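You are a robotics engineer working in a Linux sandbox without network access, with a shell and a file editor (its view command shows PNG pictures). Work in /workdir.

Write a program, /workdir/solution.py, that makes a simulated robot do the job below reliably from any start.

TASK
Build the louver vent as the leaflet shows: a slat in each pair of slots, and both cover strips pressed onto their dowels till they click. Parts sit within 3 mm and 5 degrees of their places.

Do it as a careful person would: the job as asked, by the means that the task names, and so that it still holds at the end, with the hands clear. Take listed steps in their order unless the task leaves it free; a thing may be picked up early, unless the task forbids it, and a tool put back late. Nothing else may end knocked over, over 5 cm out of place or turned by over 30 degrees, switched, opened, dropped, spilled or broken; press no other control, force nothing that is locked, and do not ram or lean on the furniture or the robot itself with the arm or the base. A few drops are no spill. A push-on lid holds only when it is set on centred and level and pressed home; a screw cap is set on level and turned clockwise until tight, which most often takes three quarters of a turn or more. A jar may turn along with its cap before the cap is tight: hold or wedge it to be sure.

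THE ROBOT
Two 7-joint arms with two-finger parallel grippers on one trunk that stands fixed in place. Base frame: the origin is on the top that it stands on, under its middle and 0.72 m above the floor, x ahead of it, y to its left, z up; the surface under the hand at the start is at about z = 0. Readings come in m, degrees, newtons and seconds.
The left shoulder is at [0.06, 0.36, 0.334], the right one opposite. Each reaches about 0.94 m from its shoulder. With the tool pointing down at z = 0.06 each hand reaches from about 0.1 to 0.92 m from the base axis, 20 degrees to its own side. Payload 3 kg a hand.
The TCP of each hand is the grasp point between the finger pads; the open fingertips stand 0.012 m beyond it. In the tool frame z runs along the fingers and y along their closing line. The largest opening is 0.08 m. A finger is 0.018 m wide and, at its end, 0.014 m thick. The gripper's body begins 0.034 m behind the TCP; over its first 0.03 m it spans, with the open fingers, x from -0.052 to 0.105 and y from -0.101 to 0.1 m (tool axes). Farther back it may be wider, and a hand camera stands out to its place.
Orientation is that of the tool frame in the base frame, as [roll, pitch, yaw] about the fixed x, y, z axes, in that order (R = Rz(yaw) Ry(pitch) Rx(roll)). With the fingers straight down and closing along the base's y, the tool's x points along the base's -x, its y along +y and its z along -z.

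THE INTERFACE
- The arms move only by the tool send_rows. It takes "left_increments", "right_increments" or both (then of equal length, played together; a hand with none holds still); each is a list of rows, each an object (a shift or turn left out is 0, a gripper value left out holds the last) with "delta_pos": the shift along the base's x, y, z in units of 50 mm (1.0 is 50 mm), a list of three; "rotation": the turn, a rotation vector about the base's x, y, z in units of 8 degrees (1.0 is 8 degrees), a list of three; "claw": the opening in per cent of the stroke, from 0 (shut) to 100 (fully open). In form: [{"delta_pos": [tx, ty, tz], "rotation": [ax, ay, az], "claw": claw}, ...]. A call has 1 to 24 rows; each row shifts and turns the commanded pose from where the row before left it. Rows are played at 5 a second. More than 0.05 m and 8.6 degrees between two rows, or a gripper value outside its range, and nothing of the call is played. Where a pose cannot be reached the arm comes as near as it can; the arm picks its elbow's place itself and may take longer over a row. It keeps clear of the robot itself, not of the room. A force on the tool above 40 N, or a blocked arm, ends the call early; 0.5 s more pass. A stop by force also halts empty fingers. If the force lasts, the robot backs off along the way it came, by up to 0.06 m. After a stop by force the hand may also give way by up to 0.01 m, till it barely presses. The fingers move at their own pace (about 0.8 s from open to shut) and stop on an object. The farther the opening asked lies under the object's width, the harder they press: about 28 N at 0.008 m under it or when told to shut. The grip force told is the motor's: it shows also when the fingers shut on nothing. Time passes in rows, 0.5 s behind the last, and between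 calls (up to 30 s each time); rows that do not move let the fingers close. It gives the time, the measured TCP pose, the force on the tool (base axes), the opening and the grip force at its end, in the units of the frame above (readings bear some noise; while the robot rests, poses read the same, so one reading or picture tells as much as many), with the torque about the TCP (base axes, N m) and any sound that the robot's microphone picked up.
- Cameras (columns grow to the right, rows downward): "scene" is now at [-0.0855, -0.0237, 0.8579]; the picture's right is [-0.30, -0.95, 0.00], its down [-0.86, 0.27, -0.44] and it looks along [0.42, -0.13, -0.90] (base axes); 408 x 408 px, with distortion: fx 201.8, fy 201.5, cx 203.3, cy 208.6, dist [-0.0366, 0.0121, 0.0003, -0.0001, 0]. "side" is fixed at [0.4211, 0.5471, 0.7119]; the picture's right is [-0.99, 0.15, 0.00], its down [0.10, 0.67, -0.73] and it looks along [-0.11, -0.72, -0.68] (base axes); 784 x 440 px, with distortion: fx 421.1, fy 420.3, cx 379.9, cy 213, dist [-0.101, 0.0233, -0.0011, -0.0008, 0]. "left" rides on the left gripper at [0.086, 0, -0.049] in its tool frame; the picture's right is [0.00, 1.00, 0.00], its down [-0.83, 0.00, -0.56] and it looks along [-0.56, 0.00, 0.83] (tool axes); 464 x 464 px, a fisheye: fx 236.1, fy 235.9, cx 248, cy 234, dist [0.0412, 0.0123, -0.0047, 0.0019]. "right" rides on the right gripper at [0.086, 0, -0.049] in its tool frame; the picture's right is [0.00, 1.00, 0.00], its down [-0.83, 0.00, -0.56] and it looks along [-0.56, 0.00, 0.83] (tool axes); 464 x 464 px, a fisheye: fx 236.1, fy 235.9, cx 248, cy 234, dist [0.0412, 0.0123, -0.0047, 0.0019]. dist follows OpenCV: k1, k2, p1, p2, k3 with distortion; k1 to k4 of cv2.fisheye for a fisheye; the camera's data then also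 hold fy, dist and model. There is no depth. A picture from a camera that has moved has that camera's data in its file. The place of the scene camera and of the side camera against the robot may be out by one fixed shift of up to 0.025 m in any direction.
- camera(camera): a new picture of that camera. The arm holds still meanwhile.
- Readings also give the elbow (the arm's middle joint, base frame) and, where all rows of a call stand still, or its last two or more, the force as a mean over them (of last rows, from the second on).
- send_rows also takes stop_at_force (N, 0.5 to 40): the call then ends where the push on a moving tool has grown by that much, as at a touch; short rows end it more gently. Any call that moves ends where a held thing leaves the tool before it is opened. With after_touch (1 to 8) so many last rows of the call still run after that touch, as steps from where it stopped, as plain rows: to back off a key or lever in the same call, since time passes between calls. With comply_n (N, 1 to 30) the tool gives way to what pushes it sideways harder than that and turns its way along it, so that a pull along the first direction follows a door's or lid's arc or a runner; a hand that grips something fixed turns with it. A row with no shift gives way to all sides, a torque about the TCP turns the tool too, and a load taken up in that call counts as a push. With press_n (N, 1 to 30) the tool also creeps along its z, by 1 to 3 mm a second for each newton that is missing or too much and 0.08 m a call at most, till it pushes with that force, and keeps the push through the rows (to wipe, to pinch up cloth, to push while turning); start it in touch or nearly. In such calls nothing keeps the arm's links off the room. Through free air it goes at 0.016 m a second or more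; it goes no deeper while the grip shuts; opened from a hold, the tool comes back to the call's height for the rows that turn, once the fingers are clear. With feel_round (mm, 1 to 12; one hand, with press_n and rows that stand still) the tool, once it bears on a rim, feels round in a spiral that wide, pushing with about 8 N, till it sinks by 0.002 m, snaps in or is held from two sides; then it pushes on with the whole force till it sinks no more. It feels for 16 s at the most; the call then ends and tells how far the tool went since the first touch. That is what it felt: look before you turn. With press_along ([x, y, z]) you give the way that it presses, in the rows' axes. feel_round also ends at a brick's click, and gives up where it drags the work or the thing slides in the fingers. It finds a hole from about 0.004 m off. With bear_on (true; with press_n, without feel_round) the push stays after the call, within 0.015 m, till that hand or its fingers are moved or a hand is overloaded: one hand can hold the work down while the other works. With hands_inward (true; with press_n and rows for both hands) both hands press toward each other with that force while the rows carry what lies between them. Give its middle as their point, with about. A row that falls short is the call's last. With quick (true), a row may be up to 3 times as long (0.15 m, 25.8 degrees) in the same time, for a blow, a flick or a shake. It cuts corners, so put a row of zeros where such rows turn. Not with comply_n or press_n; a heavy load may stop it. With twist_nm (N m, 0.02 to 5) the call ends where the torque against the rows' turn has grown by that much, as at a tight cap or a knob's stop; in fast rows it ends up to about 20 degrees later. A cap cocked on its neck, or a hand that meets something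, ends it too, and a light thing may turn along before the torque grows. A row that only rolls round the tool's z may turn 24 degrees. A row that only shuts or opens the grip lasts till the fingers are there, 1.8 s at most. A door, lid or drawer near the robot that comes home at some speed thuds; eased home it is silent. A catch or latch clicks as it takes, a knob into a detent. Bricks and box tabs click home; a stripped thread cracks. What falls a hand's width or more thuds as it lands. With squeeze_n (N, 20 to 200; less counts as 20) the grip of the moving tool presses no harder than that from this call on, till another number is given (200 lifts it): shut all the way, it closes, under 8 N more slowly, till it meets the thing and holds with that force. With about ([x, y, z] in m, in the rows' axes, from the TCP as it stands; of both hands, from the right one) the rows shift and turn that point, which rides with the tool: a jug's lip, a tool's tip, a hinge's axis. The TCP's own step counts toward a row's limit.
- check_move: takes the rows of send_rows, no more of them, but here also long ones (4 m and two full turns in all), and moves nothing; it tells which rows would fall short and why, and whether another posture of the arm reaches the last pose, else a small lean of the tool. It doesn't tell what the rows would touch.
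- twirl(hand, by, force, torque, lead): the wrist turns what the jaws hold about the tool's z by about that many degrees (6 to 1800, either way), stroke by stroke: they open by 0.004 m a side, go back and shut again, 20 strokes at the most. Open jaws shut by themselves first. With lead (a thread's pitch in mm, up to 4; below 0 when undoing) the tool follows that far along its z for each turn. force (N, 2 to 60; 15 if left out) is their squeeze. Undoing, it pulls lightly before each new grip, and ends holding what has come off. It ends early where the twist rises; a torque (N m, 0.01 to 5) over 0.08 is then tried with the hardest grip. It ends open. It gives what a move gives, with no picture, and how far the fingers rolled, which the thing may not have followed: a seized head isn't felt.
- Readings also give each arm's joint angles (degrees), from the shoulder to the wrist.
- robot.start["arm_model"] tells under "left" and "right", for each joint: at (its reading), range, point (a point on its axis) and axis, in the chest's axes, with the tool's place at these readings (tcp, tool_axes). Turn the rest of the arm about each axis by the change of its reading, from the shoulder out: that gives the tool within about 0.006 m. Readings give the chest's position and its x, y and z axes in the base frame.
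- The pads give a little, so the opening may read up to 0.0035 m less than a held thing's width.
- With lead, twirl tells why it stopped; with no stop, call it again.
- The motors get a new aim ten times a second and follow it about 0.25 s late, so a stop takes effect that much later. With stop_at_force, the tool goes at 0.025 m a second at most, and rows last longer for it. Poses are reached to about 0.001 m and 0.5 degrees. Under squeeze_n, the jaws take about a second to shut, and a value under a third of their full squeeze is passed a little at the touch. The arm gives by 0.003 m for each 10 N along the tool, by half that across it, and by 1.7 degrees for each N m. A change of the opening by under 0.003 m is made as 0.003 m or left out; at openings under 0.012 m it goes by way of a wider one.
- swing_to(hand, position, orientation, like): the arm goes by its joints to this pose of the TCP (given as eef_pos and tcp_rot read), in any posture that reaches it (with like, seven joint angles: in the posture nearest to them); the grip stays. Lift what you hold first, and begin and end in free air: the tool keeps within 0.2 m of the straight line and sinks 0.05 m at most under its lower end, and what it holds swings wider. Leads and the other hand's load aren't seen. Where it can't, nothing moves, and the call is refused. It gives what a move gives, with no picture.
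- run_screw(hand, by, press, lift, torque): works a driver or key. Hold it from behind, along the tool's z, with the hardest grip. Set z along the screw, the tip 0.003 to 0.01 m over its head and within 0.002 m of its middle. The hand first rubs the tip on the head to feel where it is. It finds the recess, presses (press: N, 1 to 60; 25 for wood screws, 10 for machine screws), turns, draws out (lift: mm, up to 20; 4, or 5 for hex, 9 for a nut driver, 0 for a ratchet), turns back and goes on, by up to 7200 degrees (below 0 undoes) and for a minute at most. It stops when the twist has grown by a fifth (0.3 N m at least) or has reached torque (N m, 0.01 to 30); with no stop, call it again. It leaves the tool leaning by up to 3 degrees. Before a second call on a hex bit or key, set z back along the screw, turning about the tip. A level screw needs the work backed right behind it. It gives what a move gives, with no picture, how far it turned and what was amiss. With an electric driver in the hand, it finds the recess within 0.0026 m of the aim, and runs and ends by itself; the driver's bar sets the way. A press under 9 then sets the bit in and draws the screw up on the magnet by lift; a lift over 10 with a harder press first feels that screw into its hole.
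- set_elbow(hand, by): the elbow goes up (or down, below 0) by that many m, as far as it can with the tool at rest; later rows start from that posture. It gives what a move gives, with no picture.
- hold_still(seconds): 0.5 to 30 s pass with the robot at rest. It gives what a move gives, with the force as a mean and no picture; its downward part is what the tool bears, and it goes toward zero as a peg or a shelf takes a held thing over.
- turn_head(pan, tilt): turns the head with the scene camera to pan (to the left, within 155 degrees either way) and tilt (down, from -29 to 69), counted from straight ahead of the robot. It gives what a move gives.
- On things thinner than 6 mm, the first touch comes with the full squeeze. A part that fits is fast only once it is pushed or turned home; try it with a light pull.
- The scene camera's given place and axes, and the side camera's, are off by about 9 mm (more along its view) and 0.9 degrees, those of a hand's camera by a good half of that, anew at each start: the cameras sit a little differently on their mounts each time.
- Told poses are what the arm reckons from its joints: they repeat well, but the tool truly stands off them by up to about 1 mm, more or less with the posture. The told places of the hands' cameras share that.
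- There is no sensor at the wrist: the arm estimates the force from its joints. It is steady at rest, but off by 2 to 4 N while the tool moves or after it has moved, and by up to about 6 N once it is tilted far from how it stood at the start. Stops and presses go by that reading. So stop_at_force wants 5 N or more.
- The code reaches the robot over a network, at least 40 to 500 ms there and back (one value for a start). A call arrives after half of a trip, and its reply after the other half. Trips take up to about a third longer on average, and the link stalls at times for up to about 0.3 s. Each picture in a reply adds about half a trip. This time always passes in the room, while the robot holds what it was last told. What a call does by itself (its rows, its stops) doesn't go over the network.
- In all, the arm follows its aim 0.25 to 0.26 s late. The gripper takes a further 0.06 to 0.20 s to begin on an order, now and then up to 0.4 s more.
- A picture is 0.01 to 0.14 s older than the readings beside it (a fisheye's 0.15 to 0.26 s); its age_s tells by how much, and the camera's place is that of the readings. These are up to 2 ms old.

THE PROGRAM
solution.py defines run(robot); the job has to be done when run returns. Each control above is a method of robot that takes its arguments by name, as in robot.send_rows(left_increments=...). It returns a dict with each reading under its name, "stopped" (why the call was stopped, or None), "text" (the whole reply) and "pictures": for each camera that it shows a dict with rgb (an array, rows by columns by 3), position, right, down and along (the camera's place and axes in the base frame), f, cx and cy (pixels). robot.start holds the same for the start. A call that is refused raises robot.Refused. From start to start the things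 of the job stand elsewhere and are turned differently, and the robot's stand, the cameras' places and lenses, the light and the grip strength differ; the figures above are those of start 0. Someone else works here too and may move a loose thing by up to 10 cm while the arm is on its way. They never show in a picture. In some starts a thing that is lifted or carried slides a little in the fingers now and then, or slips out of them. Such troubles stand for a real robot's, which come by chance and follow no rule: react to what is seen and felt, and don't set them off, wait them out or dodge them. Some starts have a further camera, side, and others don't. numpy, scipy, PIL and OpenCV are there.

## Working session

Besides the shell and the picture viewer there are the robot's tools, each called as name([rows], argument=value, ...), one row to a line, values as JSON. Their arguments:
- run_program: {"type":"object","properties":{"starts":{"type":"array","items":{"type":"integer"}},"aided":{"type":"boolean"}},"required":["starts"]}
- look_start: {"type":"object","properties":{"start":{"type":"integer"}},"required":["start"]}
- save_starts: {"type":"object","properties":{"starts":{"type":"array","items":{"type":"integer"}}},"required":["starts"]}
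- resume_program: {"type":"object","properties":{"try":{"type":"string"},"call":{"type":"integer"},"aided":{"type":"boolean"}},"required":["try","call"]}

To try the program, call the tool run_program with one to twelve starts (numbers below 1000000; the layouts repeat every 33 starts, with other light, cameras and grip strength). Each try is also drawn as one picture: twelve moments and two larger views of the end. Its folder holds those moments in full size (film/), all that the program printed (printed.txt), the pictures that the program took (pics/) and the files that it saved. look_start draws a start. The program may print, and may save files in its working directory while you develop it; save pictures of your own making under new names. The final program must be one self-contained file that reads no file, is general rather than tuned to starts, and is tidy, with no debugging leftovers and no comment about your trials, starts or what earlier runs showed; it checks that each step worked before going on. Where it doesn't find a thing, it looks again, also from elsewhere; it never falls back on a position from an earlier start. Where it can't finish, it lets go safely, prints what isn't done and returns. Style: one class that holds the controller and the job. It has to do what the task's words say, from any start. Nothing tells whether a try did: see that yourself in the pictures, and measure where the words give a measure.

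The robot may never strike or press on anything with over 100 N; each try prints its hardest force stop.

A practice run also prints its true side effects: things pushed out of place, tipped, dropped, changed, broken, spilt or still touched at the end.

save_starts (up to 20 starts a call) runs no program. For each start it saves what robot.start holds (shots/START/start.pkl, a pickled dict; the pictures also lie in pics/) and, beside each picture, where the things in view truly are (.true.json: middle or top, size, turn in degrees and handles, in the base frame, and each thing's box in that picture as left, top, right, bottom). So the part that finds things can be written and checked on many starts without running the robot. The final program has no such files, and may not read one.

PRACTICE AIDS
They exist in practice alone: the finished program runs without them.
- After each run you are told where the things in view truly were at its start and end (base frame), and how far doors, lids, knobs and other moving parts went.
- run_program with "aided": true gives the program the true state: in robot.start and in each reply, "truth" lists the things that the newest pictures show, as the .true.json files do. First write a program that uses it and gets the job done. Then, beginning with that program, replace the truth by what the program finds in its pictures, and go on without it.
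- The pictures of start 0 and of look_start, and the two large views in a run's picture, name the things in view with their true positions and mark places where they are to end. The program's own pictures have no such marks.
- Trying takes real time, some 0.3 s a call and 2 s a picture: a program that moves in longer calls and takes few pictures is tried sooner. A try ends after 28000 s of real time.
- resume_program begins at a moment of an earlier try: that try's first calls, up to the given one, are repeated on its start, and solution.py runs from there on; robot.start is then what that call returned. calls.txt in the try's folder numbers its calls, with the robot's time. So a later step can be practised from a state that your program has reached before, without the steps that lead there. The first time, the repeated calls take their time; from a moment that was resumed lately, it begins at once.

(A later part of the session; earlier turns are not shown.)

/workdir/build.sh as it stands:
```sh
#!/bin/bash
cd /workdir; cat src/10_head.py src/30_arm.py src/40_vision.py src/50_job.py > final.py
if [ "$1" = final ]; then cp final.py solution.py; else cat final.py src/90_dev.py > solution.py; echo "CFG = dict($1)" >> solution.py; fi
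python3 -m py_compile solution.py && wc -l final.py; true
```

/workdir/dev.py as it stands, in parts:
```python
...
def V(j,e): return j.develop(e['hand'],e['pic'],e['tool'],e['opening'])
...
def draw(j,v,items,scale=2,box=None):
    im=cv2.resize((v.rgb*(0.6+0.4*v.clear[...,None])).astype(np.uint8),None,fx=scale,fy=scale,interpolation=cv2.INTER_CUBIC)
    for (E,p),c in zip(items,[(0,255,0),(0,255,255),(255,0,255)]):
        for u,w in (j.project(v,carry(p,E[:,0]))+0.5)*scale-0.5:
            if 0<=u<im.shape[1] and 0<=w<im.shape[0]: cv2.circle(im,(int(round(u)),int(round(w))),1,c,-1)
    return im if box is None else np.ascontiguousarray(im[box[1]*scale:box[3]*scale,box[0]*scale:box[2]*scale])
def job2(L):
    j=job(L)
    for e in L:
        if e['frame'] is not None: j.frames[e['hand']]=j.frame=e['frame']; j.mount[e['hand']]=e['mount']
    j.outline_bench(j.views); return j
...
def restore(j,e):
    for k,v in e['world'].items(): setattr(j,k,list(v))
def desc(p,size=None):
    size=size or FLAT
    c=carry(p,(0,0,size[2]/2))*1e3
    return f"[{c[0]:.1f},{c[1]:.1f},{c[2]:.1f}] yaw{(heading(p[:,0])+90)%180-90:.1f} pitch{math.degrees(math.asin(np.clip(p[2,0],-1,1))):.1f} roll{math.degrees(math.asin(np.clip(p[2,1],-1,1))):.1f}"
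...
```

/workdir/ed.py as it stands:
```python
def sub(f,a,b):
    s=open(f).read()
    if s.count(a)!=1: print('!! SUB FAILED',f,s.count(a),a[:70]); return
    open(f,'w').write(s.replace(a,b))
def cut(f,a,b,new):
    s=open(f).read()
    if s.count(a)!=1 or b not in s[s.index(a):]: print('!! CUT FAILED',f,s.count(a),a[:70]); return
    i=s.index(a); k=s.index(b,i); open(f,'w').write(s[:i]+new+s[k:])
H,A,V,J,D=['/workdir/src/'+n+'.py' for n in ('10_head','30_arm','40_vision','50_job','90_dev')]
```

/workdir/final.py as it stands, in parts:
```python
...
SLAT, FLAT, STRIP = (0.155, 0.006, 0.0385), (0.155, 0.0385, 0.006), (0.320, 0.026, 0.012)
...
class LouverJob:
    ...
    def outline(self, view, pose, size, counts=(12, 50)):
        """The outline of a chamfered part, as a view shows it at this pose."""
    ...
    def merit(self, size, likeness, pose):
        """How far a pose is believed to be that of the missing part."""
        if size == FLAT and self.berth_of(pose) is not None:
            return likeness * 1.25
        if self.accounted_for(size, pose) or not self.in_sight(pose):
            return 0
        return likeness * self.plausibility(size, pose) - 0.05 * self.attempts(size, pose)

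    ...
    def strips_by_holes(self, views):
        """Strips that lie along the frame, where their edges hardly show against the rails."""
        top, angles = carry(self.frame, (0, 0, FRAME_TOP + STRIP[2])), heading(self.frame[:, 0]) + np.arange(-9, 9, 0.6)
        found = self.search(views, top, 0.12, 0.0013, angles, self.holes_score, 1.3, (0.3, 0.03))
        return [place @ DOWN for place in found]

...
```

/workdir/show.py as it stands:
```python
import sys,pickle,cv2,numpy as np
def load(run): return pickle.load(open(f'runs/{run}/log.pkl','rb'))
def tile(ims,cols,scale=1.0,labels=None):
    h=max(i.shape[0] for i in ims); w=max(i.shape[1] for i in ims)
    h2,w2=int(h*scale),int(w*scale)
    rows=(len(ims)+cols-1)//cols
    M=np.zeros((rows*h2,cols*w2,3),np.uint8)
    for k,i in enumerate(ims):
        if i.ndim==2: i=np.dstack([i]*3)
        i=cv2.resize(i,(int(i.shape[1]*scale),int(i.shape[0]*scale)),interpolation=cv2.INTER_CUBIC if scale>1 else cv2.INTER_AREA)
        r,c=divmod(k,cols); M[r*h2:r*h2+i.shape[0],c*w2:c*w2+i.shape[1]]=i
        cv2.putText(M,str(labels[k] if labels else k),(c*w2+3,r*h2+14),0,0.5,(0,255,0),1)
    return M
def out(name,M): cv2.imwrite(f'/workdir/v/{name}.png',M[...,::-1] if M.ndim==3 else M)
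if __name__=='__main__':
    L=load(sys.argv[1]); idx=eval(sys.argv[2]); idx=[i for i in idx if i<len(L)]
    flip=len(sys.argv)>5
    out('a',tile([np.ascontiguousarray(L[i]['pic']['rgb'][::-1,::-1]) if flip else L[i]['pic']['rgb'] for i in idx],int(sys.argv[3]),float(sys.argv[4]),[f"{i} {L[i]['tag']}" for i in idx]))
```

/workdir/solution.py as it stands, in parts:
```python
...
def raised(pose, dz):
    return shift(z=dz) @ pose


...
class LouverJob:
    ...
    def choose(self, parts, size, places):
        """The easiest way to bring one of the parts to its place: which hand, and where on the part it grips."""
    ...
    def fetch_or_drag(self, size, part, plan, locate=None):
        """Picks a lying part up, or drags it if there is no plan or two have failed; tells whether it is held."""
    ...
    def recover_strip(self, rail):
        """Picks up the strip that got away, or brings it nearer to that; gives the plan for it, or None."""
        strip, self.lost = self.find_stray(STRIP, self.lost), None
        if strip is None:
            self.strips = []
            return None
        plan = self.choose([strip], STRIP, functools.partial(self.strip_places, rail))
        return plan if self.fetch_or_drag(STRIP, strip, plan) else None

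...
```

```bash
cd /workdir; cat dev.py | head -120; cat q47.py; ls runs | tail -16
```

```text
import importlib.util,sys,glob,time,os
from show import *
np.set_printoptions(suppress=True,linewidth=200,precision=2)
src=''.join(open(f'/workdir/src/{n}.py').read() for n in ('10_head','30_arm','40_vision','50_job'))
exec(compile(src,'sol','exec'))
def job(L):
    while L[0].get('parent'): L=load(L[0]['parent'])
    j=LouverJob(SimpleNamespace(start=L[0]['start']))
    j.mount={h:j.read_mount(h) for h in HANDS}; j.arm={h:j.read_arm(h) for h in HANDS}
    j.views=[j.develop(e['hand'],e['pic'],e['tool'],e['opening']) for e in L[:2]]
    return j
def V(j,e): return j.develop(e['hand'],e['pic'],e['tool'],e['opening'])
RUNS=['010_start0']+[f'012_start{s}' for s in (28,7,16,1,3,4,5)]
def truth(e,name): return [t for t in e['truth'] if t['name']==name]
def g8(x,lo=0,hi=1): return np.clip((x-lo)/(hi-lo)*255,0,255).astype(np.uint8)
light=lambda v:v.light
brown=lambda v:v.brown
def six(T): return np.r_[T[:3,3]*1e3,Rotation.from_matrix(T[:3,:3]).as_rotvec(degrees=True)]
def calib(j,L,verbose=False,n=4):
    f=j.search(j.views,(0.35,0,0.025),0.5,0.005,range(0,180,4),j.frame_score,0.1,(0.3,0.2))[0][1]
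    E=j.frame_edges(); j.frames={}
    t=[t for t in L[0]['start']['truth'] if t['name']=='louver frame'][0]; j.true=shift(*t['centre'][:2])@turn('z',t['yaw'])
    for h in HANDS:
        vs=[V(j,e) for e in L if e['tag']=='cal' and e['hand']==h][:n]
        c=at_height(j.search(vs[:1],f[:3,3],0.04,0.002,heading(f[:,0])+np.arange(-5,6),j.frame_score,0.1,(0.3,0.2))[0][1],0)
        r=[j.fit(vs[:1],E,light,c@turn('z',a)@shift(z=z),(.004,.004,.005,.7,.7,1.0)) for a in (0,180) for z in (-.009,0,.009)]
        b=max(r,key=lambda x:x.met)
        flat=shift(*b.pose[:2,3])@turn('z',heading(b.pose[:,0]))
        m0=j.mount[h]; j.mount[h]=inv(vs[0].tool)@shift(z=-b.pose[2,3])@j.camera(vs[0])
        r2=j.fit(vs,E,light,flat,(.003,.003,.0001,.03,.03,.3),(.003,.5))
        j.mount[h]=j.mount[h]@r2.mount; m=inv(m0)@j.mount[h]
        r3=j.fit(vs,E,light,r2.pose,(.001,.001,.0001,.02,.02,.1),(.001,.2))
        j.mount[h]=j.mount[h]@r3.mount; j.frames[h]=r3.pose
        if verbose: print(' ',h[0],np.round([x.met for x in r+[r2,r3]],2),six(inv(j.true)@r3.pose),six(m@r3.mount),np.abs(six(r3.mount)).max().round(2))
def draw(j,v,items,scale=2,box=None):
    im=cv2.resize((v.rgb*(0.6+0.4*v.clear[...,None])).astype(np.uint8),None,fx=scale,fy=scale,interpolation=cv2.INTER_CUBIC)
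    for (E,p),c in zip(items,[(0,255,0),(0,255,255),(255,0,255)]):
        for u,w in (j.project(v,carry(p,E[:,0]))+0.5)*scale-0.5:
            if 0<=u<im.shape[1] and 0<=w<im.shape[0]: cv2.circle(im,(int(round(u)),int(round(w))),1,c,-1)
    return im if box is None else np.ascontiguousarray(im[box[1]*scale:box[3]*scale,box[0]*scale:box[2]*scale])
def job2(L):
    j=job(L)
    for e in L:
        if e['frame'] is not None: j.frames[e['hand']]=j.frame=e['frame']; j.mount[e['hand']]=e['mount']
    j.outline_bench(j.views); return j
def near(p,T):
    if not T: return 999
    return min(np.linalg.norm(np.array(t['centre'][:2])-p[:2,3]) for t in T)*1e3
def held_truth(e,name):
    T=[t for t in e['truth'] if t['name']==name]
    return min(T,key=lambda t:np.linalg.norm(np.array(t['centre'])-e['tool'][:3,3])) if T else None
def restore(j,e):
    for k,v in e['world'].items(): setattr(j,k,list(v))
def desc(p,size=None):
    size=size or FLAT
    c=carry(p,(0,0,size[2]/2))*1e3
    return f"[{c[0]:.1f},{c[1]:.1f},{c[2]:.1f}] yaw{(heading(p[:,0])+90)%180-90:.1f} pitch{math.degrees(math.asin(np.clip(p[2,0],-1,1))):.1f} roll{math.degrees(math.asin(np.clip(p[2,1],-1,1))):.1f}"
def tdesc(e,p,name):
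    T=[t for t in e['truth'] if t['name']==name]
    t=min(T,key=lambda t:np.linalg.norm(np.array(t['centre'])-p)); return f"{np.round(np.array(t['centre'])*1e3).astype(int).tolist()} yaw{t['yaw']} tilt{t['tilt']} z{np.round(np.array(t['foot_top_z'])*1e3).astype(int).tolist()}"
from dev import *
L=load('040_start103')
for k,e in enumerate(L):
    if e.get('stray'): print(k,desc(e['stray'][2],STRIP))
M=load('039_start102'); j=job2(M)
print([(k,desc(e['stray'][2])) for k,e in enumerate(M) if e.get('stray')])
ims=[draw(j,V(j,M[k]),[(f[0],f[2]) for f in M[k]['fits'][-2:]],scale=2) for k in (13,14)]
out('a',tile(ims,2))
036_start46
037_start0
038_start32
039_start100
039_start101
039_start102
039_start103
039_start104
039_start105
039_start106
039_start107
039_start108
039_start109
039_start110
039_start111
040_start103
```

```bash
cd /workdir; cat > q48.py <<'E'
from dev import *
L=load('040_start103'); j=job2(L)
P=load(L[0]['parent']); j=job2(P)
for e in L:
    if e['frame'] is not None: j.frames[e['hand']]=j.frame=e['frame']; j.mount[e['hand']]=e['mount']
ks=[k for k,e in enumerate(L) if e.get('stray')]
for k in ks:
    e=L[k]; restore(j,e)
    vs=[V(j,L[i]) for i in range(max(k-3,0),k+1) if L[i]['tag']=='look_round']
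    print(k,len(vs),desc(e['stray'][2],STRIP))
    for p in j.strips_by_holes(vs): print('   holes',desc(p,STRIP), j.merit(STRIP,0.5,p))
    for g,s,p in sorted(e.get('climbs',[]),key=lambda c:-c[1])[:4]: print('   climb',round(s,2),desc(p,STRIP),j.merit(STRIP,s,p))
k=ks[0]
ims=[draw(j,V(j,L[i]),[(j.outline(V(j,L[i]),L[k]['stray'][2],STRIP),L[k]['stray'][2])],scale=2) for i in range(0,4)]
out('a',tile(ims,2))
E
python3 q48.py
```

```text
3 4 [519.7,27.2,42.0] yaw84.2 pitch0.0 roll0.0
   holes [520.5,27.7,42.0] yaw84.6 pitch-0.0 roll0.0 0.5
   climb 0.54 [586.3,40.7,15.3] yaw-86.8 pitch0.0 roll83.4 0
   climb 0.29 [599.1,42.7,14.4] yaw-87.0 pitch-0.1 roll30.3 0
   climb 0.26 [371.2,-22.3,22.6] yaw89.8 pitch-1.3 roll-80.3 0.0
   climb 0.26 [598.0,44.4,16.5] yaw-88.4 pitch1.5 roll20.6 0
7 4 [509.1,25.2,46.2] yaw87.6 pitch3.6 roll78.3
   climb 0.32 [598.8,42.9,16.5] yaw-86.4 pitch-2.0 roll7.8 0
   climb 0.25 [509.1,25.2,46.2] yaw87.6 pitch3.6 roll78.3 0.2512031819547053
   climb 0.25 [597.6,44.4,17.3] yaw-87.4 pitch-0.0 roll17.1 0
   climb 0.25 [597.8,44.8,16.9] yaw-87.2 pitch-0.2 roll16.5 0
11 4 [494.0,27.4,42.0] yaw89.0 pitch0.0 roll0.0
   holes [495.0,27.2,42.0] yaw88.8 pitch-0.0 roll0.0 0.5
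   climb 0.57 [497.7,1.5,30.8] yaw89.0 pitch-0.8 roll-5.4 0.0
   climb 0.57 [497.8,0.9,30.5] yaw89.1 pitch-1.1 roll-6.0 0.0
   climb 0.46 [498.5,26.8,31.4] yaw87.7 pitch5.3 roll2.0 0.0
   climb 0.44 [598.8,43.3,19.0] yaw-86.3 pitch-2.8 roll11.3 0
```

View /workdir/v/a.png

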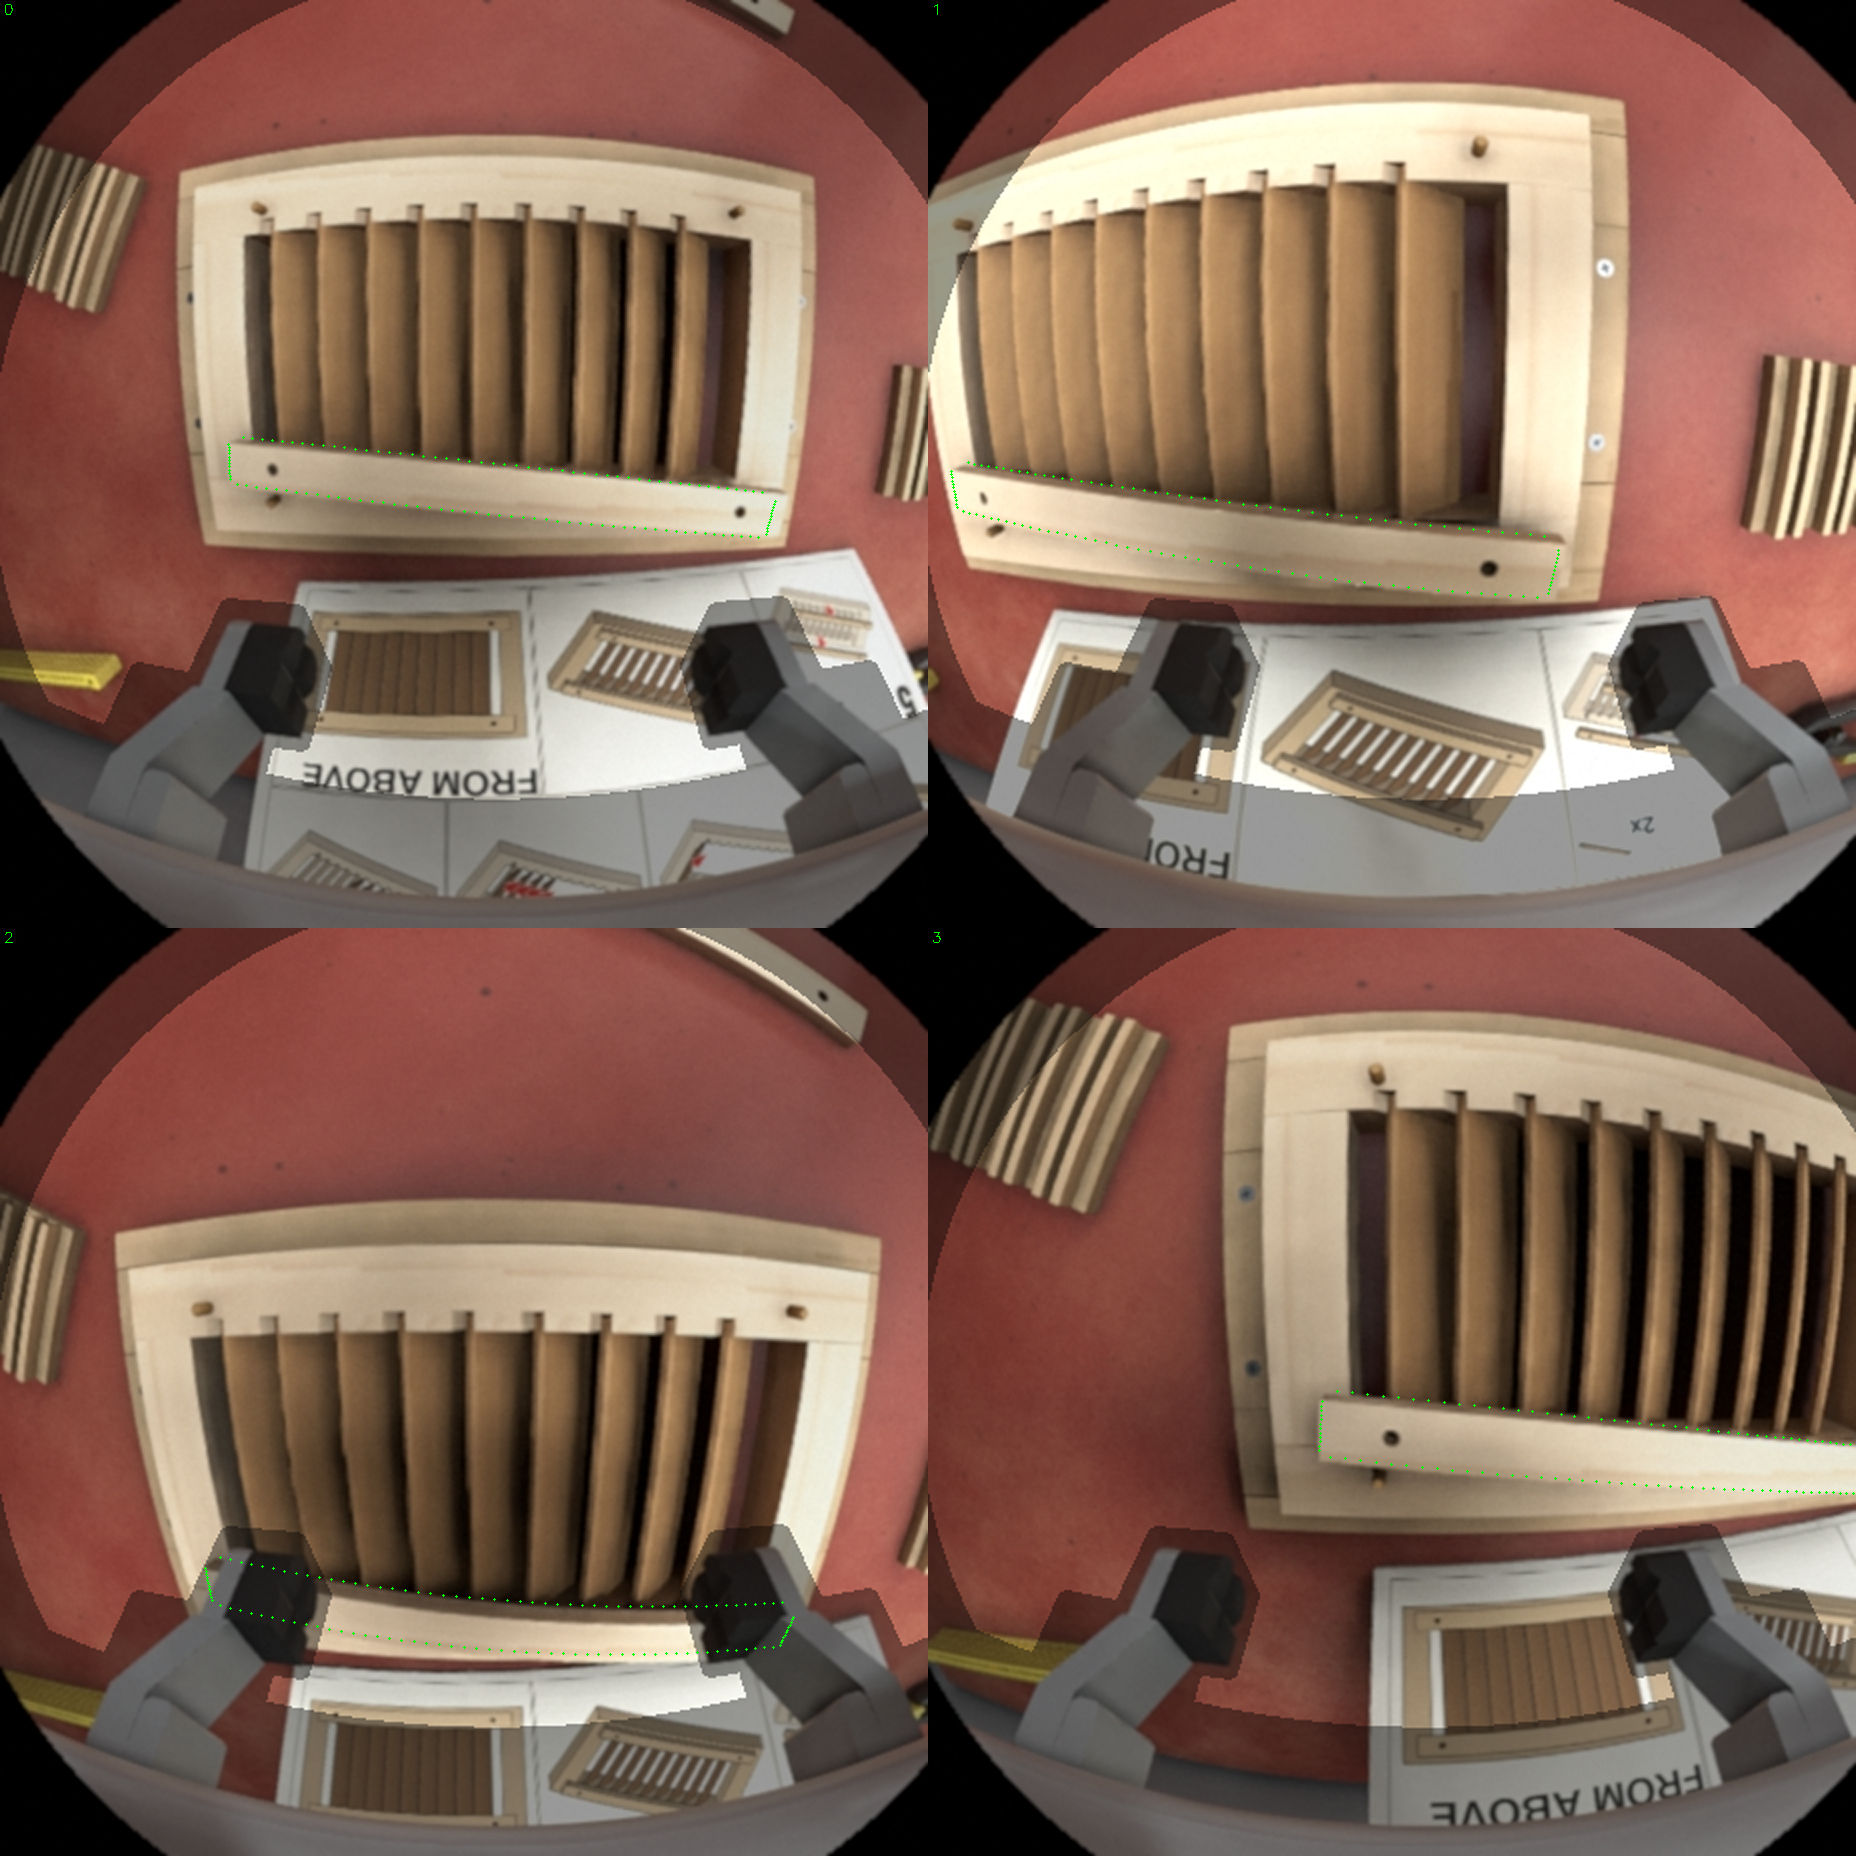

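```bash
cd /workdir; sed -n 1,60p runs/040_start103/events.txt | cut -c1-230
```

```text
572.6 move<withdraw<look_round l [444.1, 21.1, 219.3] [179.9, -19.8, 179.9] F=[1.9, 0.8, 1.4] o=0.0801 q=[36, 11, 2, 120, 13, 66, 31] 
573.5 grip<look_round<find_stray l [444.4, 21.1, 219.4] [179.9, -19.9, 179.9] F=[2.0, 0.8, 1.4] o=0.0801 q=[36, 11, 2, 120, 13, 66, 31] 
574.3 swing<park<travel r [340.2, -360.2, 659.9] [179.9, -20.1, -179.9] F=[-0.1, 1.1, -0.5] o=0.0801 q=[0, -24, 0, 90, 0, 134, 0] 
575.1 swing<travel<look_round l [444.4, 21.1, 219.4] [179.9, -19.9, 179.9] F=[2.1, 0.7, 1.4] o=0.0801 q=[36, 11, 2, 120, 13, 66, 31] 
576.3 move<travel<look_round l [504.9, 21.9, 219.4] [179.8, -20.0, -179.6] F=[1.1, 1.3, 0.7] o=0.0801 q=[33, 18, 0, 109, 12, 70, 29] 
577.2 look<look_round<find_stray l [504.7, 21.8, 219.6] [179.8, -19.9, -179.6] F=[1.1, 1.2, 0.6] o=0.0801 q=[33, 18, 0, 109, 12, 70, 29] 
577.2 look#0 look_round left
578.6 move<withdraw<travel l [444.2, 21.6, 219.5] [179.8, -19.8, -179.6] F=[0.6, 1.0, 1.6] o=0.0801 q=[35, 10, 2, 120, 13, 65, 31] 
580.0 swing<travel<look_round l [443.6, 131.8, 159.9] [179.9, -19.9, -179.6] F=[2.0, 0.1, 2.2] o=0.0801 q=[29, 8, -2, 134, 11, 56, 20] 
581.2 move<travel<look_round l [504.2, 131.7, 159.7] [179.8, -20.0, -179.6] F=[-0.3, 1.4, -0.5] o=0.0801 q=[27, 16, -3, 123, 10, 60, 18] 
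582.0 look<look_round<find_stray l [504.0, 131.7, 159.7] [179.9, -19.9, -179.6] F=[-0.2, 1.3, -0.6] o=0.0801 q=[27, 16, -3, 123, 10, 60, 18] 
582.0 look#1 look_round left
583.4 move<withdraw<travel l [444.0, 130.7, 160.0] [179.9, -19.7, -179.6] F=[1.0, -0.3, 1.0] o=0.0801 q=[29, 8, -1, 134, 11, 56, 20] 
584.8 swing<travel<look_round l [414.0, 20.9, 159.9] [179.9, -20.0, -179.7] F=[0.3, 2.0, 1.6] o=0.0801 q=[40, 13, 0, 127, 15, 56, 30] 
585.6 look<look_round<find_stray l [413.9, 20.9, 159.8] [-180.0, -20.0, -179.7] F=[0.3, 1.9, 2.0] o=0.0801 q=[40, 13, 0, 127, 16, 56, 30] 
585.6 look#2 look_round left
587.3 swing<travel<look_round l [444.2, -89.3, 159.2] [179.8, -20.1, -179.7] F=[0.2, 1.1, 0.4] o=0.0801 q=[45, 27, 0, 106, 16, 63, 37] 
588.5 move<travel<look_round l [505.1, -88.0, 160.2] [180.0, -20.0, -179.7] F=[-0.1, 1.8, 1.5] o=0.0801 q=[42, 34, -1, 94, 15, 68, 34] 
589.3 look<look_round<find_stray l [504.8, -88.1, 160.3] [180.0, -20.0, -179.7] F=[-0.3, 1.7, 1.6] o=0.0801 q=[42, 34, -1, 94, 15, 68, 34] 
589.3 look#3 look_round left
!! stray#3
598.5 grip<fetch<fetch_or_drag l [504.8, -88.1, 160.2] [180.0, -20.0, -179.7] F=[-0.2, 1.7, 1.6] o=0.0337 q=[42, 34, -1, 94, 15, 68, 34] 
599.7 move<withdraw<travel l [444.6, -88.1, 160.5] [180.0, -19.9, -179.7] F=[1.1, 0.1, -0.3] o=0.0337 q=[45, 27, 1, 106, 16, 62, 37] 
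602.7 swing<travel<fetch l [444.0, 76.7, 124.5] [-180.0, 0.0, 84.0] F=[-1.2, -0.7, 1.5] o=0.0337 q=[31, 10, 5, 142, -2, 28, -58] 
604.1 move<travel<fetch l [525.1, 77.2, 109.2] [-179.8, 0.0, 84.1] F=[0.2, -1.3, 0.4] o=0.0337 q=[31, 20, 0, 128, 0, 31, -65] 
605.0 move<take<fetch l [524.7, 77.3, 109.4] [-179.9, 0.0, 84.1] F=[0.5, -0.6, -0.1] o=0.0337 q=[31, 20, 0, 128, 0, 31, -65] 
607.2 move<take<fetch l [525.0, 76.8, 70.5] [-179.9, 0.0, 84.2] F=[0.6, 0.4, -0.4] o=0.0337 q=[31, 26, 0, 128, 0, 27, -64] 
608.4 move<settle<take l [524.9, 76.7, 70.3] [-179.9, 0.0, 84.2] F=[1.1, 0.4, -0.3] o=0.0337 q=[31, 26, 0, 128, 0, 27, -64] 
610.0 move<take<fetch l [524.5, 76.8, 48.6] [-179.9, 0.0, 84.2] F=[0.9, 0.0, 0.7] o=0.0337 q=[31, 29, 0, 127, 0, 24, -64] 
611.3 grip<take<fetch l [519.4, 76.9, 48.6] [-179.4, -0.1, 84.7] F=[-15.5, 0.8, 3.3] o=0.013 q=[31, 28, 0, 128, 0, 25, -64] 
613.3 grip<take<fetch l [518.2, 77.4, 48.6] [-179.4, -0.1, 85.6] F=[0.4, 0.3, 0.4] o=0.0339 q=[31, 28, 0, 128, 0, 24, -63] 
614.4 move<take<fetch l [524.8, 77.2, 79.5] [-179.9, -0.2, 84.2] F=[-0.7, -0.1, -0.8] o=0.0339 q=[31, 24, 0, 128, -1, 28, -64] 
!! take x
616.0 move<withdraw<look_round l [444.5, 76.9, 125.1] [-180.0, -0.2, 84.2] F=[1.8, 1.1, -1.3] o=0.0339 q=[33, 10, 3, 142, -2, 28, -58] 
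617.2 grip<look_round<find_stray l [444.1, 76.9, 125.0] [-179.9, -0.2, 84.2] F=[2.1, 0.7, -0.5] o=0.0801 q=[33, 10, 3, 142, -1, 28, -58] 
620.1 swing<travel<look_round l [444.0, 26.4, 220.5] [179.8, -20.0, -179.6] F=[1.3, 0.2, -0.1] o=0.0801 q=[38, 10, -1, 121, 13, 66, 30] 
621.3 move<travel<look_round l [504.6, 27.2, 219.6] [179.8, -20.1, -179.6] F=[-0.8, 1.4, -0.3] o=0.0801 q=[35, 18, -2, 110, 12, 70, 28] 
622.1 look<look_round<find_stray l [504.4, 27.1, 219.8] [179.8, -20.0, -179.6] F=[-0.8, 1.4, -0.4] o=0.0801 q=[36, 18, -2, 110, 12, 70, 28] 
622.1 look#4 look_round left
623.6 move<withdraw<travel l [444.3, 26.7, 219.9] [179.9, -19.9, -179.7] F=[0.1, -0.1, -0.1] o=0.0801 q=[37, 10, 0, 121, 13, 66, 30] 
624.9 swing<travel<look_round l [444.0, 136.9, 159.6] [179.9, -20.0, -179.6] F=[1.2, 1.3, 0.4] o=0.0801 q=[32, 8, -4, 135, 12, 56, 19] 
626.1 move<travel<look_round l [503.8, 137.5, 160.2] [179.8, -20.1, -179.7] F=[0.8, 0.7, 2.1] o=0.0801 q=[26, 15, -2, 124, 10, 60, 18] 
627.0 look<look_round<find_stray l [503.7, 137.5, 160.3] [179.8, -20.0, -179.6] F=[0.8, 0.7, 2.3] o=0.0801 q=[26, 15, -2, 124, 10, 60, 18] 
627.0 look#5 look_round left
628.4 move<withdraw<travel l [443.9, 137.1, 159.5] [179.8, -19.9, -179.6] F=[0.5, 0.2, 0.5] o=0.0801 q=[27, 8, 0, 135, 11, 56, 20] 
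630.3 swing<travel<look_round l [414.5, 27.6, 160.2] [179.8, -20.0, -179.6] F=[1.6, 1.4, 1.4] o=0.0801 q=[39, 12, 1, 128, 15, 56, 30] 
631.9 look<look_round<find_stray l [414.4, 26.8, 159.9] [179.8, -20.0, -179.6] F=[1.5, 1.3, 1.3] o=0.0801 q=[39, 13, 1, 128, 15, 56, 30] 
631.9 look#6 look_round left
633.6 swing<travel<look_round l [444.7, -83.5, 159.8] [179.8, -20.0, -179.7] F=[0.8, 0.8, 1.1] o=0.0801 q=[45, 26, 0, 106, 16, 62, 36] 
634.9 move<travel<look_round l [505.0, -82.4, 159.8] [179.8, -20.1, -179.7] F=[1.1, 1.6, 0.4] o=0.0801 q=[42, 34, -1, 95, 15, 68, 34] 
635.7 look<look_round<find_stray l [504.8, -82.6, 160.0] [179.8, -20.0, -179.6] F=[1.2, 1.5, 0.4] o=0.0801 q=[42, 33, -1, 95, 15, 68, 34] 
635.7 look#7 look_round left
!! stray#7
!! drag
645.8 grip<drag<fetch_or_drag r [340.5, -360.0, 659.8] [179.9, -20.1, -179.9] F=[-0.9, -0.6, 0.5] o=0.0 q=[0, -24, 0, 90, 0, 134, 0] 
647.2 move<withdraw<park l [444.9, -83.0, 160.9] [179.9, -19.9, -179.6] F=[0.6, 1.3, 0.8] o=0.0801 q=[45, 26, 0, 107, 16, 62, 36] 
649.6 swing<park<travel l [339.7, 360.4, 660.1] [-180.0, -19.9, 179.9] F=[0.7, 0.1, 0.7] o=0.0801 q=[0, -24, 0, 90, 0, 133, 0] 
652.8 swing<travel<drag r [444.5, 24.9, 124.6] [179.9, -0.1, -92.2] F=[0.4, -1.3, -1.1] o=0.0 q=[44, 18, 2, 128, -1, 33, -42] 
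654.6 move<travel<drag r [514.9, 25.2, 79.5] [179.9, 0.0, -92.3] F=[0.6, -1.3, -1.2] o=0.0 q=[39, 30, 1, 117, -1, 33, -47] 
656.0 move<drag<fetch_or_drag r [515.2, 25.6, 74.3] [179.9, 0.0, -92.3] F=[1.1, -0.7, -1.2] o=0.0 q=[39, 31, 1, 116, -1, 32, -47] ["stopped in row 4 (right hand): the force on the tool changed by as much as was asked; the commande
```

```bash
cd /workdir; cat > e66.py <<'E'
from ed import *
sub(J,'''        plan = self.choose([strip], STRIP, functools.partial(self.strip_places, rail))
        return plan if self.fetch_or_drag(STRIP, strip, plan) else None''','''        # A shallower grip keeps the fingertips above the edges of the rails.
        plan = self.choose([raised(strip, 0.0015)], STRIP, functools.partial(self.strip_places, rail))
        return plan if self.fetch_or_drag(STRIP, strip, plan) else None''')
E
python3 e66.py && ./build.sh 'strip=0.45,smiss=1,limit=1500,seed=11' && python3 lint.py; tail -1 solution.py
```

```text
1462 final.py
unknown attrs set() unused methods {'__init__', 'run'}
unused top [] long 0
CFG = dict(strip=0.45,smiss=1,limit=1500,seed=11)
```

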